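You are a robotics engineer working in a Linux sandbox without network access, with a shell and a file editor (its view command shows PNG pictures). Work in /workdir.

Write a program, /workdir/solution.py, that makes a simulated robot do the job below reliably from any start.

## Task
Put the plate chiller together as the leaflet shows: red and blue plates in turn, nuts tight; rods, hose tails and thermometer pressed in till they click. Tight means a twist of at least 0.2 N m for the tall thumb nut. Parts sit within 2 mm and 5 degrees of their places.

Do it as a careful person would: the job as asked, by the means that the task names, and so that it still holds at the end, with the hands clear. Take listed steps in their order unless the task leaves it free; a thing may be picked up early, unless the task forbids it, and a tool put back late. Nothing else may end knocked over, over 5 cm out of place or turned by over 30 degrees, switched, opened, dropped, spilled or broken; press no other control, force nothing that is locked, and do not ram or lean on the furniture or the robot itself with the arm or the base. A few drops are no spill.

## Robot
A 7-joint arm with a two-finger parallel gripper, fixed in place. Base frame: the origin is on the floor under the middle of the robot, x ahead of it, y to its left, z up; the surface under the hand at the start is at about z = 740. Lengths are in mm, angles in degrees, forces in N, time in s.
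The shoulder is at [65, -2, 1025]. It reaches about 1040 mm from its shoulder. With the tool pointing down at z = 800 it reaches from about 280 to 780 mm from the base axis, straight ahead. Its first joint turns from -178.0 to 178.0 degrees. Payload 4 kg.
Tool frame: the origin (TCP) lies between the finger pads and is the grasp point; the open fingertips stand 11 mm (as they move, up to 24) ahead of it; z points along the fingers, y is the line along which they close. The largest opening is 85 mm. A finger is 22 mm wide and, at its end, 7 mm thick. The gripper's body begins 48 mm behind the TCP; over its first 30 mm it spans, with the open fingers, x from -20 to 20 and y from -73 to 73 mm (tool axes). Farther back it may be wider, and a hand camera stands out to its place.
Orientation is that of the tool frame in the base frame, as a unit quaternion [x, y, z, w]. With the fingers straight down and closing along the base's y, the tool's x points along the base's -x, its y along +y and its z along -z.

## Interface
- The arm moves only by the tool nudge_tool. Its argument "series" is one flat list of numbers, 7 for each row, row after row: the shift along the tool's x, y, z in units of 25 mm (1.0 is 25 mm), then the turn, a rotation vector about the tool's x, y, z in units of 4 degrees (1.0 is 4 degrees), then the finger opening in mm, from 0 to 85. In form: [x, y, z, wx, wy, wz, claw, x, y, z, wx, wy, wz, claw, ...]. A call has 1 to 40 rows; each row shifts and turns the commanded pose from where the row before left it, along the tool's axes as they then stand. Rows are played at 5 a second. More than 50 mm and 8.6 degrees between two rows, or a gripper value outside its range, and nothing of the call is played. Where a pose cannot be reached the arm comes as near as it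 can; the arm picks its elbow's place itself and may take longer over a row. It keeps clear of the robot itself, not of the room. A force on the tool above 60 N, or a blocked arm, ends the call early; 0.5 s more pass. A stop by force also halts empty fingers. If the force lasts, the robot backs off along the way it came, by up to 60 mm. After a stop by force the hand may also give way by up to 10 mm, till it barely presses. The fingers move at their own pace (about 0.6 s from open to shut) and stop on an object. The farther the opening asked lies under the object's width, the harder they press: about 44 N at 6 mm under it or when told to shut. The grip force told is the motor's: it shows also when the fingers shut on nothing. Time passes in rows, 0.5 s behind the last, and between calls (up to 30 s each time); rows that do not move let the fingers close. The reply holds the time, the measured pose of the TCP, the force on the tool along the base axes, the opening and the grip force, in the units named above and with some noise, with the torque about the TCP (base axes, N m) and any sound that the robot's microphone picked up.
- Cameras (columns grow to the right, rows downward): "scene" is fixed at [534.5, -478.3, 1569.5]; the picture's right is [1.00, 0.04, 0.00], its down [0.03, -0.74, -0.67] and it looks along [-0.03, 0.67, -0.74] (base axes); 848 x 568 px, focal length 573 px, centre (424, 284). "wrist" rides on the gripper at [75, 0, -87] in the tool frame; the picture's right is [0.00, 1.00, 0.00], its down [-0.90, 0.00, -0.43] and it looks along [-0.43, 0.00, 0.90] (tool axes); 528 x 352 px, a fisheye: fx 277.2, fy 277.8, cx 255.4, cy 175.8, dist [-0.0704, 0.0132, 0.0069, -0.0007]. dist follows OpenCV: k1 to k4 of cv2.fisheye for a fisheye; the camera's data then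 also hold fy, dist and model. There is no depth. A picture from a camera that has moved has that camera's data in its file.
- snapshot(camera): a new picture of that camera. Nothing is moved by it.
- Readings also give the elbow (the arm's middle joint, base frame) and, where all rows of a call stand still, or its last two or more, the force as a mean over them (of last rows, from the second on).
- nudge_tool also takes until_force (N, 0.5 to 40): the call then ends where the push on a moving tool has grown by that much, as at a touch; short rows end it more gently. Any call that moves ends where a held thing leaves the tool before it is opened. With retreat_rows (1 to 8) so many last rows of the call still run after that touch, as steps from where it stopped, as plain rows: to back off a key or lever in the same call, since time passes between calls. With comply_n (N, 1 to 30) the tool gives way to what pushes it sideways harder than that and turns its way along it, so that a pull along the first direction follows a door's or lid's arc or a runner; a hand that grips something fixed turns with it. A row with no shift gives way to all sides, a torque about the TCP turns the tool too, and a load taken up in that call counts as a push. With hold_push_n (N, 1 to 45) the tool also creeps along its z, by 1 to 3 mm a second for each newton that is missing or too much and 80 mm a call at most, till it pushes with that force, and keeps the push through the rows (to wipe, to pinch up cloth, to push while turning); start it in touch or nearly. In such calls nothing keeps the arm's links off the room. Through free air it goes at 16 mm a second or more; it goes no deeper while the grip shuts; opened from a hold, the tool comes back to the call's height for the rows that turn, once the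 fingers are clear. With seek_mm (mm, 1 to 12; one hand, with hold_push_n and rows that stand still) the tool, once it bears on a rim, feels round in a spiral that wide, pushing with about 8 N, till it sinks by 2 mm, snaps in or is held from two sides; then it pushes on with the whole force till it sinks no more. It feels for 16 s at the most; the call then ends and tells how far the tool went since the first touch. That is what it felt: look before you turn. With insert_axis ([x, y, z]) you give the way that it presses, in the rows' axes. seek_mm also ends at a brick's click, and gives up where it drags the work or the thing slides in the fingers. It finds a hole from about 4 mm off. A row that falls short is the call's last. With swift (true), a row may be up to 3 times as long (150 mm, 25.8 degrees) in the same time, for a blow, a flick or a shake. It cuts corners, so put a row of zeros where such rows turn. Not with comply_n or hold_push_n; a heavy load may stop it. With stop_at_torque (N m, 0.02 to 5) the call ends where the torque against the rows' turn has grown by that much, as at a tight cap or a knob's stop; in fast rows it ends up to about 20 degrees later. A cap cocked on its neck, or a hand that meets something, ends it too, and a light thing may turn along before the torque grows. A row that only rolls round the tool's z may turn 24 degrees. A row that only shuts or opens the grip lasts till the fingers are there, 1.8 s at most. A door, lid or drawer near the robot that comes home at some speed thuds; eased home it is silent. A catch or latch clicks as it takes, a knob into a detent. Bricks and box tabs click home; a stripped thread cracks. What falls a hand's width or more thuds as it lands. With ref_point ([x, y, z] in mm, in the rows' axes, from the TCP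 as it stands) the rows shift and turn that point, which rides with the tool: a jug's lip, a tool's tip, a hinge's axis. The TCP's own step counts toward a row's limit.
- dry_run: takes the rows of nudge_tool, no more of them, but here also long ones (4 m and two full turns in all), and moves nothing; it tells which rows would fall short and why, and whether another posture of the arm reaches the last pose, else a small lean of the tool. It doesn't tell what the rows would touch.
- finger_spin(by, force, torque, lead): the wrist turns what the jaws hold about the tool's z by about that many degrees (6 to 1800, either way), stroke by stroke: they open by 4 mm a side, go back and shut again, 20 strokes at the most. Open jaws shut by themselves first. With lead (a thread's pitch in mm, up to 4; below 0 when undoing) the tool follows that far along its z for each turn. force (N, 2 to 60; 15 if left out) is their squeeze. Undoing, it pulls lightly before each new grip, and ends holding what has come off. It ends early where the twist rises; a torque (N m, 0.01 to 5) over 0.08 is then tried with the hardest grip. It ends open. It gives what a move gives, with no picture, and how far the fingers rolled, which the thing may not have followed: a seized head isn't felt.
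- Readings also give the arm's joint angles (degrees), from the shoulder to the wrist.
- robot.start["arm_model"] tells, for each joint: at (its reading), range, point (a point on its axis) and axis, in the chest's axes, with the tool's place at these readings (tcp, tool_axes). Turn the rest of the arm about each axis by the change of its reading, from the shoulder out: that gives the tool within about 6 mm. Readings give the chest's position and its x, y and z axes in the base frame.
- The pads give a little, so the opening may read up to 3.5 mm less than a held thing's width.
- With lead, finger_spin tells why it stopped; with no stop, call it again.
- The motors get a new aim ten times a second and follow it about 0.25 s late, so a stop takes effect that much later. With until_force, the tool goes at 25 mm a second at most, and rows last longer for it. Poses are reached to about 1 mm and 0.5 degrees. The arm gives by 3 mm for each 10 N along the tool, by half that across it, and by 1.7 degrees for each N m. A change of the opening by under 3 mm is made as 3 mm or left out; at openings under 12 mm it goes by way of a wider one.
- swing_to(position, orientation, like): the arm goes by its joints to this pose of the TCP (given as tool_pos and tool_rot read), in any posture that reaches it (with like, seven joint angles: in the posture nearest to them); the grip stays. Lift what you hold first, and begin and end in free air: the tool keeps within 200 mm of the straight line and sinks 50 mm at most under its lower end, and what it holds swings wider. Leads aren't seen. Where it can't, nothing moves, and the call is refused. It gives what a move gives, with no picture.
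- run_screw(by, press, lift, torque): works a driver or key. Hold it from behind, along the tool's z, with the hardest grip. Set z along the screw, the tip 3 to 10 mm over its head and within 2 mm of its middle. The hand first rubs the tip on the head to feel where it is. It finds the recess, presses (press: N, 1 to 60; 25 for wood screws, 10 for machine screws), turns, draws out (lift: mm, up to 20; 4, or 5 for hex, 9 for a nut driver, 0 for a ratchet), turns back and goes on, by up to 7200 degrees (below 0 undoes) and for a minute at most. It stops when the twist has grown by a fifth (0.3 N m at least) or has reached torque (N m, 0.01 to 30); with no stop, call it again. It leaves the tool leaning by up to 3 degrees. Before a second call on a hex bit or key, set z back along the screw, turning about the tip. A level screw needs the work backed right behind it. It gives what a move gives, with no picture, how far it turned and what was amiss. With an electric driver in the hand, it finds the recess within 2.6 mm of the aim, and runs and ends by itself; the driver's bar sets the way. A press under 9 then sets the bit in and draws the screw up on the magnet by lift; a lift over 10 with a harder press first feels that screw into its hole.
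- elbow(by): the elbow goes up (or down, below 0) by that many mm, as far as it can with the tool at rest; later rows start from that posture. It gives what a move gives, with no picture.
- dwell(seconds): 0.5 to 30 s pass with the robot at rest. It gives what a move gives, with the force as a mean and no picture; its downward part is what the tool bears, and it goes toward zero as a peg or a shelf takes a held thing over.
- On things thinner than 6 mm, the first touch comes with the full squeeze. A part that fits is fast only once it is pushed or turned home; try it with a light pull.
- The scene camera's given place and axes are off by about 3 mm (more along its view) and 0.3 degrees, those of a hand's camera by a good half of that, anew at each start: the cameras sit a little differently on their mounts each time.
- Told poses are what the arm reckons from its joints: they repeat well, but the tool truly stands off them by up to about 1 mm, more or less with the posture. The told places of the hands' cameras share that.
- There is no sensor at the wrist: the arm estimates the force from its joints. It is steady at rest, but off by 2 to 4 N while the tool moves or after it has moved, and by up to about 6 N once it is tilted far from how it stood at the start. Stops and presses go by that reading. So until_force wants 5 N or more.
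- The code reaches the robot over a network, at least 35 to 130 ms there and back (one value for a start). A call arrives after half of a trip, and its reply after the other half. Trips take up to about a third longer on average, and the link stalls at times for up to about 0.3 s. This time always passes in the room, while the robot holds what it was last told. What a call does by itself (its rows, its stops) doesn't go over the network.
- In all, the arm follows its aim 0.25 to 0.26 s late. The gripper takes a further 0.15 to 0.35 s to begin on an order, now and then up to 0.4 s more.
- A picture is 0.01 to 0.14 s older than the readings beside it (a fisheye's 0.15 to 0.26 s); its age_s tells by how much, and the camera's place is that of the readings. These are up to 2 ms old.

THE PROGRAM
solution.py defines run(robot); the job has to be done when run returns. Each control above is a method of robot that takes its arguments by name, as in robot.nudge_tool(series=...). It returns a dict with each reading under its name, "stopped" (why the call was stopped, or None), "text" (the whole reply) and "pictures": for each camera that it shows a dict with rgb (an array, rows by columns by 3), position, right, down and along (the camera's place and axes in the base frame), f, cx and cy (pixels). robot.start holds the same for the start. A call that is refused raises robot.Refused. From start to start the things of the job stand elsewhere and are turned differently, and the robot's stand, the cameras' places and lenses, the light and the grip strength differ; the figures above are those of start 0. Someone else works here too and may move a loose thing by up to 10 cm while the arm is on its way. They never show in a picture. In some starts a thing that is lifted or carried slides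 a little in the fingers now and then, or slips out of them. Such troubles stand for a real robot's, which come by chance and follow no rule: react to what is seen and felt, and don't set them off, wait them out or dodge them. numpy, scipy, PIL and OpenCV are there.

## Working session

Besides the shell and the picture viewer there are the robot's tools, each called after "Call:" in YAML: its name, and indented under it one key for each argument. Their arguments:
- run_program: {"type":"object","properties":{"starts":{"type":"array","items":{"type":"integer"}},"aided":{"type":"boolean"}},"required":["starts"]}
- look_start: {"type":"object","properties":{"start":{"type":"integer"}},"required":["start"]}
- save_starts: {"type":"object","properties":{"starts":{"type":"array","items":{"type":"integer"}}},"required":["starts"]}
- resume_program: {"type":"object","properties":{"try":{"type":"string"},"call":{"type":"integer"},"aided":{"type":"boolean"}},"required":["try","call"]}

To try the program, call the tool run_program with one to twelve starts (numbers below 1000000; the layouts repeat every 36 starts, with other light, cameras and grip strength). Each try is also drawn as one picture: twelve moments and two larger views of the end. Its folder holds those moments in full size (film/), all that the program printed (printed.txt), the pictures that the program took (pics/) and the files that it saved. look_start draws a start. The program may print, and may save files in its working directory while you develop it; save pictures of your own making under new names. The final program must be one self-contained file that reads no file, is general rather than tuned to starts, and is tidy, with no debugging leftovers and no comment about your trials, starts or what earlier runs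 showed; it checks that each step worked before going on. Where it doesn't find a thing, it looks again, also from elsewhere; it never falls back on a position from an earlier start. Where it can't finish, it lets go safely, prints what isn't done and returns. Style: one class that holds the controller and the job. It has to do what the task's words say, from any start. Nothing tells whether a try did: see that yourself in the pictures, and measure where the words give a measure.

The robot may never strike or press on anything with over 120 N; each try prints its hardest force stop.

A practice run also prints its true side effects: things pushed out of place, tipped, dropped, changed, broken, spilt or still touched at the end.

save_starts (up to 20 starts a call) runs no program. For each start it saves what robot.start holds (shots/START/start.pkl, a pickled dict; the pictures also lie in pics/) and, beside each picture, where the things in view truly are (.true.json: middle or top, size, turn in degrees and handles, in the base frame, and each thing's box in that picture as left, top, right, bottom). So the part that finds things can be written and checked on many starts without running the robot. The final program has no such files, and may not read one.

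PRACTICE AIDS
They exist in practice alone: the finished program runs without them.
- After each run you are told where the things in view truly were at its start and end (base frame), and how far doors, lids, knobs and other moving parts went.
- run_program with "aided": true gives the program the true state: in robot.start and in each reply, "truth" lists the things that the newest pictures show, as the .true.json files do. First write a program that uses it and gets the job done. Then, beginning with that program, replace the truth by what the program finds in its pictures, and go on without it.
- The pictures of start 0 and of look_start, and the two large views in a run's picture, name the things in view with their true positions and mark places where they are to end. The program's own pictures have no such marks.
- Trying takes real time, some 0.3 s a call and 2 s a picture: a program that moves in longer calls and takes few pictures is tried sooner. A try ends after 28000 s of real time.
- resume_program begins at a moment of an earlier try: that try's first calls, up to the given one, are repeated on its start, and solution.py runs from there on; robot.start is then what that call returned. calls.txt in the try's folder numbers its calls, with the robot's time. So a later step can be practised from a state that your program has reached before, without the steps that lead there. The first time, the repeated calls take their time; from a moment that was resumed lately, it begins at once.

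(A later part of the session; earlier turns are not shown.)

```bash
cd /workdir; v(){ grep -v "travel:\|swing:\|twist" runs/$1/log.txt | awk '$1 ~ /^[0-9]/' | grep -v "look_at\|move:\|find_anywhere" | cut -c1-165; }; for s in 10 46 82; do echo == $s; v 027_start$s | sed '/GOT/q' | grep -v "survey\|search thumb"; done
```

```text
== 10
  54.1   plan_turn: to [534.2 508.4 778.8] lean 0 width 26 cpu 37
  54.1   take thumb nut [479.9 779.1 740. ] y0.0 t0.0 m0.54 lean 35 open 42 cost 22.0
  93.8    feel: short 0.5 at [454.5 767.5 801.2] e[-0.2  0.4  0.6] ()
  94.9    confirm: #10 True thumb nut [480.9 779.6 740. ] y0.0 t0.0 m0.44
  97.8    feel: short -0.1 at [468.8 778.8 775.5] e[-0.3 -0.  -0.2] ()
  99.6    shut 26.4
 100.6   take: open 26.4 F47 at [-7.1  0.  39.3]
 107.5         > [534.2 508.3 779.4] F [-0.2, -2.1, 2.4] g 26.4 ['stopped in row 9: touch']
 107.5    feel: short 3.6 at [534.2 508.3 779.4] e[-0.  -0.1  3.6] (5.0, 3.0)
 110.8   take thumb nut [538.9 502.8 740. ] y0.0 t0.0 m0.44 lean 0 open 42 cost 0.0
 118.0    feel: short -1.0 at [538.  502.8 801.8] e[-0.9  0.  -1. ] ()
 119.1    confirm: #11 False thumb nut [538.9 502.8 740. ] y0.0 t0.0 m0.28
 119.1    !! take the thumb nut is not where it was [539.1 502.8 802.8] [ 50.7  67.6  16.6  36.6 -15.8  77.1   4.6]
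 139.2   search: #13 thumb nut [533.3 499.8 752.7] y38.6 t90.0 m0.65
 139.2   plan_turn: to [589.6 369.2 766. ] lean 5 width 26 cpu 54
 139.2   take thumb nut [533.3 499.8 752.7] y38.6 t90.0 m0.65 lean 0 open 42 cost 0.2
 161.5    feel: short -0.0 at [550.5 512.8 801.2] e[ 0.  -0.7 -0. ] ()
 162.6    confirm: #14 True thumb nut [533.5 499.1 752.7] y38.8 t90.0 m0.45
 165.6    feel: short 0.3 at [550.9 512.4 765.9] e[ 0.2 -0.5  0.3] ()
 167.0    shut 25.6
 168.1   take: open 25.6 F48 at [-21.8  -0.   13.1]
 175.2    feel: short 3.3 at [590.2 369.5 766.3] e[0.6 0.3 3.3] (5.0, 3.0)
 191.6   search: #16 thumb nut [578.1 383.7 752.7] y-51.8 t90.0 m0.57
 191.6   plan_turn: to [723.  -59.5 767.3] lean 60 width 26 cpu 66
 191.6   take thumb nut [578.1 383.7 752.7] y-51.8 t90.0 m0.57 lean 30 open 42 cost 5.0
 213.3    feel: short -0.4 at [604.8 348.6 796.5] e[-0.5 -0.5 -0.4] ()
 214.4    confirm: #17 True thumb nut [576.2 385.8 752.7] y-51.9 t90.0 m0.46
 217.2    feel: short 0.2 at [592.6 364.1 768.3] e[-0.4 -0.2  0.4] ()
 218.6    shut 25.6
 219.6   take: open 25.6 F48 at [-16.5  -0.   27.8]
 228.9    feel: short 0.5 at [723.5 -59.6 764.8] e[ 0.5 -0.1  0.5] (5.0, 3.0)
 232.2   take thumb nut [736.5 -49.7 740. ] y38.3 t0.0 m0.46 lean 0 open 42 cost 0.1
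 244.9    feel: short -0.0 at [736.5 -49.5 802.8] e[-0.   0.2 -0. ] ()
 246.0    confirm: #18 True thumb nut [735.7 -50.8 740. ] y38.3 t0.0 m0.52
 249.0    feel: short -0.0 at [735.3 -50.6 766.8] e[-0.4  0.2 -0. ] ()
 250.4    shut 25.2
 251.5   take: open 25.2 F48 at [ 0.6  0.  26.7]
 251.5  GOT thumb nut [736.1 -51.3 760.2] y38.3 t0.0 m0.52
== 46
  53.5   plan_turn: to [589.7 352.6 777.7] lean 45 width 22 cpu 36
  53.5   take thumb nut [481.9 782.5 740. ] y0.0 t0.0 m0.51 lean 55 open 38 cost 34.6
  92.9    feel: short 0.5 at [439.7 769.6 785.8] e[-0.4 -0.5 -0. ] ()
  94.0    confirm: #10 True thumb nut [485.  781.2 740. ] y0.0 t0.0 m0.38
  96.5    feel: short -0.1 at [460.6 774.7 773.2] e[ 0.3 -0.3  0.1] ()
  97.8    shut 0.0
  99.2    !! take the fingers missed the thumb nut [460.3 774.8 773.1] [82.3 83.8 25.2 30.4 34.2 44.8 64.5]
 117.2   search: #12 thumb nut [507.  789.1 742.1] y-56.9 t17.7 m0.73
 117.2   plan_turn: None thumb nut [507.  789.1 742.1] y-56.9 t17.7 m0.73
 117.2   !! fetch there is no way to grip the thumb nut [436.5 692.7 920.3] [ 53.6  54.  -19.6  54.4  22.6  44.3 -11.9]
 162.4   search: #17 thumb nut [505.  791.2 742. ] y103.7 t17.2 m0.80
 162.4   plan_turn: to [542.6 480.  782.5] lean 21 width 24 cpu 84
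 162.4   take thumb nut [505.  791.2 742. ] y103.7 t17.2 m0.80 lean 45 open 34 cost 40.0
 191.3    feel: short -0.0 at [465.  775.3 792.3] e[0.1 0.2 0.1] ()
 192.4    confirm: #18 False thumb nut [505.  791.2 742. ] y103.7 t17.2 m0.28
 194.7    feel: short -0.9 at [478.2 783.4 775.6] e[-0.2  0.6 -1.1] ()
 196.5    shut 11.2
 197.6   take: open 11.2 F65 at [-2.5  0.  46.1]
 205.1    feel: short -0.7 at [542.6 481.  778.8] e[ 0.   1.  -0.7] (5.0, 3.0)
 208.1   take thumb nut [561.2 479.6 740. ] y118.9 t0.0 m0.28 lean 0 open 42 cost 0.0
 216.4    feel: short -0.6 at [560.8 480.2 802.2] e[-0.4  0.6 -0.6] ()
 217.5    confirm: #19 False thumb nut [561.2 479.6 740. ] y118.9 t0.0 m0.28
 217.5    !! take the thumb nut is not where it was [561.  480.3 802.9] [41.2 68.  -9.5 35.7  9.1 76.8 -2.9]
 235.1   search: #21 thumb nut [566.8 458.5 753.3] y176.2 t82.5 m0.51
 235.1   plan_turn: to [581.3 383.3 765.6] lean 3 width 26 cpu 101
 235.1   take thumb nut [566.8 458.5 753.3] y176.2 t82.5 m0.51 lean 0 open 42 cost 0.8
 255.9    feel: short -0.8 at [569.8 481.1 804.5] e[ 0.4  0.9 -0.8] ()
 257.0    confirm: #22 True thumb nut [566.7 459.8 753.3] y175.5 t82.5 m0.38
 259.9    feel: short -1.2 at [569.3 481.9 767.4] e[-0.2  0.5 -1.2] ()
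 261.3    shut 25.9
 262.2   take: open 25.9 F66 at [-22.3  -0.   14.3]
 267.1         > [581.3 384.3 767.5] F [1.1, 0.9, 1.7] g 25.6 ['stopped in row 9: touch']
 267.1    feel: short 4.9 at [581.3 384.3 767.5] e[-0.   1.   4.9] (5.0, 3.0)
 290.4   search: #24 thumb nut [592.7 361.4 752.7] y115.1 t90.0 m0.53
 290.4   plan_turn: to [726.2  12.5 767.3] lean 60 width 26 cpu 120
 290.4   take thumb nut [592.7 361.4 752.7] y115.1 t90.0 m0.53 lean 30 open 42 cost 8.4
 314.2    feel: short 0.3 at [573.7 401.6 797. ] e[-0.3  0.3  0.1] ()
 315.2    confirm: #25 True thumb nut [593.6 358.  752.7] y115.7 t90.0 m0.32
 318.2    feel: short 0.4 at [582.  382.8 768.4] e[0.3 0.2 0.5] ()
 319.8    shut 25.9
 320.9   take: open 25.9 F66 at [-16.    0.   27.8]
 327.9    feel: short 0.8 at [727.8  13.6 765.1] e[1.6 1.1 0.8] (5.0, 3.0)
 331.5   take thumb nut [738.3  27.4 740. ] y54.9 t0.0 m0.32 lean 0 open 42 cost 0.1
 342.7    feel: short 0.5 at [738.7  27.6 803.3] e[0.4 0.2 0.5] ()
 343.8    confirm: #26 True thumb nut [737.1  28.5 740. ] y54.9 t0.0 m0.50
 346.7    feel: short 0.1 at [737.3  28.7 766.9] e[0.2 0.2 0.1] ()
 348.6    shut 25.2
 349.7   take: open 25.2 F66 at [-0.1 -0.  27. ]
 349.7  GOT thumb nut [737.5  28.4 759.6] y54.9 t0.1 m0.50
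== 82
  55.3   plan_turn: to [534.1 508.5 778.8] lean 0 width 26 cpu 37
  55.3   take thumb nut [479. 780. 740.] y0.0 t0.0 m0.57 lean 35 open 42 cost 22.0
  95.0    feel: short -0.6 at [454.4 768.2 800.3] e[ 0.6  0.2 -0.3] ()
  96.0    confirm: #10 True thumb nut [480.4 780.2 740. ] y0.0 t0.0 m0.49
  98.7    feel: short -0.7 at [468.9 779.5 775.1] e[ 0.3  0.1 -0.6] ()
 100.5    shut 26.4
 101.5   take: open 26.4 F43 at [-6.8  0.  38.7]
 108.4         > [534.1 508.5 778.7] F [-0.6, -0.2, 0.9] g 26.4 ['stopped in row 9: touch']
 108.4    feel: short 2.9 at [534.1 508.5 778.7] e[-0.   0.   2.9] (5.0, 3.0)
 111.6   take thumb nut [538.5 503.2 740. ] y-0.0 t0.0 m0.49 lean 0 open 42 cost 0.0
 118.8    feel: short -0.0 at [538.8 503.4 802.8] e[ 0.3  0.2 -0. ] ()
 119.8    confirm: #11 False thumb nut [538.5 503.2 740. ] y-0.0 t0.0 m0.28
 119.8    !! take the thumb nut is not where it was [538.9 503.4 803.3] [ 50.7  67.6  16.3  36.4 -15.3  77.2   4.1]
 174.8   search: #16 thumb nut [531.2 498.1 749.7] y38.2 t74.7 m0.45
 174.8   plan_turn: to [591.4 366.6 766.7] lean 10 width 26 cpu 74
 174.8   take thumb nut [531.2 498.1 749.7] y38.2 t74.7 m0.45 lean 0 open 42 cost 0.2
 203.7    feel: short -0.9 at [548.2 511.  804. ] e[ 0.2 -0.1 -0.9] ()
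 204.7    confirm: #17 True thumb nut [531.3 497.9 749.7] y38.9 t74.7 m0.58
 207.5    feel: short -2.1 at [548.1 511.3 765.5] e[ 0.2  0.1 -2.1] ()
 209.0    shut 25.6
 210.0   take: open 25.6 F44 at [-21.3  -0.   16.7]
 216.7         > [590.8 366.9 765.6] F [-0.9, 0.8, 0.4] g 25.6 ['stopped in row 9: touch']
 216.7    feel: short 1.9 at [590.8 366.9 765.6] e[-0.6  0.3  1.9] (5.0, 3.0)
 233.3   search: #19 thumb nut [576.9 384.  752.7] y-52.6 t90.0 m0.62
 233.3   plan_turn: to [722.8 -59.3 767.3] lean 60 width 26 cpu 92
 233.3   take thumb nut [576.9 384.  752.7] y-52.6 t90.0 m0.62 lean 30 open 42 cost 5.0
 262.7    feel: short -0.5 at [603.4 348.8 796.3] e[-0.3 -0.2 -0.6] ()
 263.8    confirm: #20 True thumb nut [576.1 385.6 752.7] y-53.4 t90.0 m0.49
 266.5    feel: short 0.1 at [591.9 363.3 768.1] e[-0.5 -0.4  0.2] ()
 267.9    shut 26.0
 268.8   take: open 26.0 F42 at [-16.6   0.   27. ]
 277.9    feel: short 1.5 at [723.5 -59.2 765.8] e[0.7 0.1 1.5] (5.0, 3.0)
 281.2   take thumb nut [735.5 -50.  740. ] y37.3 t0.0 m0.49 lean 0 open 42 cost 0.1
 291.2    feel: short -0.1 at [735.6 -49.6 802.7] e[ 0.1  0.4 -0.1] ()
 292.3    confirm: #21 True thumb nut [735. -50. 740.] y37.3 t0.0 m0.51
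 295.2    feel: short -0.5 at [734.9 -50.  766.3] e[-0.1  0.  -0.5] ()
 296.8    shut 25.2
 297.7   take: open 25.2 F43 at [ 0.1 -0.  26.6]
 297.7  GOT thumb nut [734.6 -50.3 760.1] y37.3 t0.1 m0.51
```

```bash
cd /workdir; v(){ grep -v "travel:\|swing:\|twist" runs/$1/log.txt | awk '$1 ~ /^[0-9]/' | grep -v "look_at\|move:\|find_anywhere\|feel:\|  > " | cut -c1-150; }; for s in 8 20; do echo == $s; v 027_start$s | sed -n '/DROP guide/,$p' | grep -v "search guide"; done; echo == 13; v 027_start13 | sed -n '/DROP/,$p' | grep -v "search therm"; echo == 46;  v 027_start46 | sed -n '/DROP/,$p' | grep -v "search therm"
```

```text
== 8
 643.1  DROP guide rod [782.6  94.6 765.3] y150.6 t10.2 m0.50 [-78.9   0.7  62.2]
 662.7   search: #39 guide rod [769.6  87.6 744. ] y-98.5 t90.0 m0.94
 662.7   plan_turn: to [668.5  82.2 768.5] lean 30 width 10 cpu 140
 662.7   take guide rod [769.6  87.6 744. ] y-98.5 t90.0 m0.94 lean 30 open 17 cost 38.4
 682.7    confirm: #40 True guide rod [769.6  86.7 744. ] y-98.7 t90.0 m0.77
 687.5    shut 0.0
 688.8    !! take the fingers missed the guide rod [751.1  14.3 767.5] [-13.2  55.5 -15.8  84.5  -1.9  13.8  29. ]
 727.7   search: #45 guide rod [775.6  88.1 744. ] y-100.9 t90.0 m0.90
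 727.7   plan_turn: to [675.1  51.9 780.5] lean 7 width 4 cpu 157
 727.7   take guide rod [775.6  88.1 744. ] y-100.9 t90.0 m0.90 lean 15 open 11 cost 28.1
 749.2    confirm: #46 True guide rod [775.6  87.2 744. ] y-101.1 t90.0 m0.62
 753.3    shut 0.0
 754.7    !! take the fingers missed the guide rod [752.7  21.3 770.2] [ -1.6  65.1   8.8  50.1 -25.4  63.2 -34.3]
 798.5   search: #51 guide rod [772.4  86.6 744. ] y-99.9 t90.0 m0.90
 798.5   plan_turn: to [675.4  52.1 780.4] lean 7 width 4 cpu 179
 798.5   take guide rod [772.4  86.6 744. ] y-99.9 t90.0 m0.90 lean 15 open 11 cost 29.1
 821.7    confirm: #52 True guide rod [773.5  85.7 744. ] y-99.8 t90.0 m0.64
 826.0    shut 0.0
 827.4    !! take the fingers missed the guide rod [751.8  21.  770.4] [-16.5  69.5 -35.7  49.3  21.7  62.3 123.8]
 877.3   search: #57 guide rod [771.1  91.2 744. ] y-94.5 t90.0 m0.93
 877.3   plan_turn: None guide rod [771.1  91.2 744. ] y-94.5 t90.0 m0.93
 877.3   !! fetch there is no way to grip the guide rod [750.7  34.4 854.8] [ -0.3  64.9 -12.6  33.3  11.6  82.2  42.4]
 927.6   search: #62 guide rod [771.2  91.6 744. ] y85.9 t90.0 m0.78
 927.6   plan_turn: None guide rod [771.2  91.6 744. ] y85.9 t90.0 m0.78
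 927.6   !! fetch there is no way to grip the guide rod [747.6  30.7 833.6] [-0.1 65.1 -9.4 36.4  8.8 78.9 43.7]
 985.4   search: #67 guide rod [771.4  91.6 744. ] y-94.6 t90.0 m0.93
 985.4   plan_turn: None guide rod [771.4  91.6 744. ] y-94.6 t90.0 m0.93
 985.4   !! fetch there is no way to grip the guide rod [765.4  32.  875.6] [  0.8  69.2 -10.9  19.5  10.   91.6  89.6]
 985.4  !! GIVEN UP rod there is no way to grip the guide rod
1002.0  END cpu 233
== 20
 807.8  DROP guide rod [ 681.1 -176.5  771. ] y-125.2 t19.7 m0.52 [11.6 -2.  66.3]
 857.8   search: #53 guide rod [ 578.3 -180.2  744. ] y-95.3 t90.0 m0.84
 857.8   plan_turn: None guide rod [ 578.3 -180.2  744. ] y-95.3 t90.0 m0.84
 857.8   !! fetch there is no way to grip the guide rod [ 564.3 -240.8  855. ] [-46.8  50.9 -41.9  77.   34.8  64.9  68. ]
 946.2   search: #58 guide rod [ 578.6 -180.4  746. ] y174.8 t90.0 m0.72
 946.2   plan_turn: to [ 494.8 -322.4  783.7] lean 0 width 12 cpu 217
 946.2   take guide rod [ 578.6 -180.4  746. ] y174.8 t90.0 m0.72 lean 15 open 22 cost 19.4
 974.6    confirm: #59 True guide rod [ 579.2 -180.   746. ] y174.3 t90.0 m0.66
 978.8    shut 0.0
 980.2    !! take the fingers missed the guide rod [ 588.3 -183.   766.8] [ -6.1  53.    9.2  79.9   9.8  50.3 -15.3]
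1033.7   search: #64 guide rod [ 573.1 -190.5  743.9] y-179.7 t89.6 m0.74
1033.7   plan_turn: None guide rod [ 573.1 -190.5  743.9] y-179.7 t89.6 m0.74
1033.7   !! fetch there is no way to grip the guide rod [ 564.9 -247.8  875.6] [-48.1  50.4 -44.3  74.7  35.4  68.4  67.8]
1110.5   search: #69 guide rod [ 573.2 -190.5  744.7] y-0.5 t90.0 m0.76
1110.5   plan_turn: to [ 471.  -378.3  784.3] lean 7 width 9 cpu 262
1110.5   take guide rod [ 573.2 -190.5  744.7] y-0.5 t90.0 m0.76 lean 15 open 19 cost 27.7
1137.7    confirm: #70 True guide rod [ 572.9 -191.7  744.7] y-0.2 t90.0 m0.65
1142.1    shut 0.0
1143.9    !! take the fingers missed the guide rod [ 575.9 -268.6  770.8] [-32.1  54.2   6.5  75.6 -25.   54.6  51.6]
1208.1   search: #75 guide rod [ 575.4 -195.7  746.3] y177.5 t90.4 m0.69
1208.1   plan_turn: to [ 509.4 -331.4  784. ] lean 0 width 12 cpu 283
1208.1   take guide rod [ 575.4 -195.7  746.3] y177.5 t90.4 m0.69 lean 15 open 22 cost 19.0
1232.7    confirm: #76 True guide rod [ 576.1 -195.6  746.3] y177.2 t90.4 m0.66
1236.8    shut 0.0
1238.6    !! take the fingers missed the guide rod [ 589.1 -198.9  768.9] [-8.5 51.7  7.3 82.3 12.9 46.3 -6.4]
1291.5   search: #81 guide rod [ 573.3 -192.   744. ] y-82.1 t90.0 m0.97
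1291.5   plan_turn: None guide rod [ 573.3 -192.   744. ] y-82.1 t90.0 m0.97
1291.5   !! fetch there is no way to grip the guide rod [ 570.2 -248.4  874.3] [-46.7  50.6 -42.3  73.3  33.9  68.5  69. ]
1291.5  !! GIVEN UP rod there is no way to grip the guide rod
1309.8  END cpu 302
== 13
 101.0  DROP thermometer [792.7 213.4 794.8] y169.5 t34.3 m0.77 [167.6   4.4  67.1]
 252.0   search: #25 thermometer [740.3 136.9 780.3] y179.2 t174.4 m0.42
 252.0   plan_turn: to [614.4 140.8 765.6] lean 58 width 44 cpu 118
 252.0   take thermometer [740.3 136.9 780.3] y179.2 t174.4 m0.42 lean 50 open 60 cost 9.9
 287.4    confirm: #26 False thermometer [740.3 136.9 780.3] y179.2 t174.4 m0.28
 287.4    !! take the thermometer is not where it was [719.  168.3 796.2] [34.5 69.8 -0.1 53.8 53.3 72.1 60.5]
 399.9   search: #38 thermometer [737.6 136.2 772.8] y179.8 t180.0 m0.44
 399.9   plan_turn: to [544.8 144.3 767.9] lean 50 width 44 cpu 193
 399.9   take thermometer [737.6 136.2 772.8] y179.8 t180.0 m0.44 lean 60 open 60 cost 14.8
 441.7    confirm: #39 False thermometer [737.6 136.2 772.8] y179.8 t180.0 m0.28
 441.7    !! take the thermometer is not where it was [715.2 174.3 783.6] [  52.9   80.5   42.8   51.9   18.6   64.8 -109.2]
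 555.5   search: #51 thermometer [740.8 136.4 780.3] y179.2 t172.1 m0.40
 555.5   plan_turn: to [628.6 104.2 768.8] lean 48 width 44 cpu 262
 555.5   take thermometer [740.8 136.4 780.3] y179.2 t172.1 m0.40 lean 55 open 60 cost 14.3
 588.9    confirm: #52 False thermometer [740.8 136.4 780.3] y179.2 t172.1 m0.28
 588.9    !! take the thermometer is not where it was [700.5 157.  793.1] [  57.    64.1   38.9   94.3   64.5   19.2 -134.1]
 702.6   search: #64 thermometer [739.3 136.9 780.2] y179.7 t176.5 m0.41
 702.6   plan_turn: to [651.6 104.2 768.4] lean 49 width 44 cpu 332
 702.6   take thermometer [739.3 136.9 780.2] y179.7 t176.5 m0.41 lean 60 open 60 cost 13.0
 742.1    confirm: #65 False thermometer [739.3 136.9 780.2] y179.7 t176.5 m0.28
 747.2    shut 33.2
 749.0    !! take the fingers missed the thermometer [737.1 123.9 775.6] [-17.   83.2 -17.8  37.1 -41.3  79.8 117.4]
 874.2   search: #77 thermometer [741.2 136.7 782.9] y-180.0 t177.2 m0.42
 874.2   plan_turn: to [568.  142.3 765.7] lean 58 width 44 cpu 407
 874.2   take thermometer [741.2 136.7 782.9] y-180.0 t177.2 m0.42 lean 50 open 60 cost 11.9
 914.0    confirm: #78 False thermometer [741.2 136.7 782.9] y-180.0 t177.2 m0.28
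 918.7    shut 31.6
 920.3    !! take the fingers missed the thermometer [739.4 124.7 777.4] [ -4.8  76.8  15.4  41.3 -64.5  84.3 -59.6]
 971.8   search: #83 thermometer [753.3 133.2 778.9] y179.6 t166.1 m0.55
 971.8   plan_turn: to [683.6 123.1 766. ] lean 0 width 45 cpu 448
 971.8   take thermometer [753.3 133.2 778.9] y179.6 t166.1 m0.55 lean 0 open 61 cost 8.3
1010.5    confirm: #84 True thermometer [754.  133.5 778.9] y179.5 t166.1 m0.37
1013.8    !! take the fingers met something beside the thermometer [748.8 132.1 784. ] [  9.4  70.3  -5.4  33.5   5.1  76.3 -62.2]
1013.8  !! GIVEN UP thermometer the fingers met something beside the thermometer
1019.0  END cpu 449
== 46
 380.8  DROP thermometer [591.1 585.7 782.4] y50.3 t22.0 m0.70 [-24.5   9.   56.2]
 482.5   search: #39 thermometer [526.2 501.8 775.8] y10.8 t129.9 m0.36
 482.5   plan_turn: to [539.7 371.7 773.4] lean 30 width 44 cpu 199
 482.5   take thermometer [526.2 501.8 775.8] y10.8 t129.9 m0.36 lean 30 open 60 cost 30.9
 519.4    confirm: #40 False thermometer [526.2 501.8 775.8] y10.8 t129.9 m0.28
 519.4    !! take the thermometer is not where it was [493.2 524.6 812.2] [ 59.4  68.2 -13.1  41.9  42.5  79.8  68.8]
 567.0   search: #45 thermometer [710.6 481.7 799.4] y-31.6 t75.2 m0.55
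 567.0   plan_turn: None thermometer [710.6 481.7 799.4] y-31.6 t75.2 m0.55
 567.0   !! fetch there is no way to grip the thermometer [726.2 371.6 866.3] [ 21.4  72.  -22.4  18.2  10.2  81.2  49.2]
 671.0   search: #55 thermometer [522.9 509.9 778.3] y178.7 t144.6 m0.49
 671.0   plan_turn: to [559.3 375.6 765.9] lean 60 width 44 cpu 298
 671.0   take thermometer [522.9 509.9 778.3] y178.7 t144.6 m0.49 lean 15 open 60 cost 8.8
 706.2    confirm: #56 False thermometer [522.9 509.9 778.3] y178.7 t144.6 m0.28
 706.2    !! take the thermometer is not where it was [496.1 516.9 810.8] [53.3 59.4 -7.1 55.5 22.9 62.3 98.7]
 850.5   search: #71 thermometer [510.9 513.6 784.2] y-180.0 t175.0 m0.43
 850.5   plan_turn: to [-23.4 665.6 764.7] lean 59 width 44 cpu 383
 850.5   take thermometer [510.9 513.6 784.2] y-180.0 t175.0 m0.43 lean 50 open 60 cost 17.8
 888.4    confirm: #72 False thermometer [510.9 513.6 784.2] y-180.0 t175.0 m0.28
 888.4    !! take the thermometer is not where it was [509.2 476.8 801.6] [ 24.4  55.   -5.9  93.3 -84.   38.5 -44.2]
1021.4   search: #87 thermometer [521.4 508.4 777.7] y62.6 t146.5 m0.52
1021.4   plan_turn: to [565.4 367.9 768.8] lean 51 width 44 cpu 454
1021.4   take thermometer [521.4 508.4 777.7] y62.6 t146.5 m0.52 lean 25 open 60 cost 35.3
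1044.9    confirm: #88 True thermometer [521.4 508.2 777.7] y62.2 t146.5 m0.33
1049.9    shut 43.6
1050.9   take: open 43.6 F66 at [-13.9  -0.    4.3]
1122.8   search: #93 thermometer [572.7 352.1 741.5] y125.7 t42.6 m0.47
1122.8   take thermometer [572.7 352.1 741.5] y125.7 t42.6 m0.47 lean 43 open 60 cost 4.8
1149.3    confirm: #94 True thermometer [572.  352.4 741.5] y125.7 t42.6 m0.39
1154.0    shut 42.8
1154.9   take: open 42.8 F65 at [ 0.5  0.  32.7]
1154.9  GOT thermometer [572.7 352.7 760.8] y125.7 t42.6 m0.39
1154.9   plan_turn: to [585.2 324.6 772.7] lean 0 width 43 cpu 482
1165.3  put_aside: [586.1 324.9 818.1]
1168.2  END cpu 482
```

```bash
cd /workdir; ls; ls dev dev/src; wc -l dev/src/*; ls runs | tail -30
```

```text
dev
geo.py
mont.py
pics
rect.py
runs
shots
solution.py
start0
v
dev:
__pycache__
_t.py
ba.py
base.py
build.sh
c157.py
cam.py
cases.py
chiller.py
core.py
ctl.py
devwrap.py
ed.py
found.pk
lay36.pk
layouts.pk
mk.sh
mklay.py
off.py
plans.py
src
src_015
src_016
src_017
src_018
src_019
src_020
src_022
src_025
src_026
stock.py
t1.py
t_survey.py
vw.py

dev/src:
10_head.py
20_init.py
30_see.py
40_look.py
50_grip.py
60_job.py
   419 dev/src/10_head.py
   246 dev/src/20_init.py
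   332 dev/src/30_see.py
   321 dev/src/40_look.py
   421 dev/src/50_grip.py
   313 dev/src/60_job.py
  2052 total
025_start18
025_start21
025_start26
025_start35
025_start5
025_start9
026_start148
026_start149
026_start150
026_start151
026_start152
026_start153
026_start154
026_start155
026_start156
026_start157
026_start158
026_start159
027_start10
027_start11
027_start13
027_start14
027_start20
027_start27
027_start33
027_start4
027_start46
027_start7
027_start8
027_start82
```

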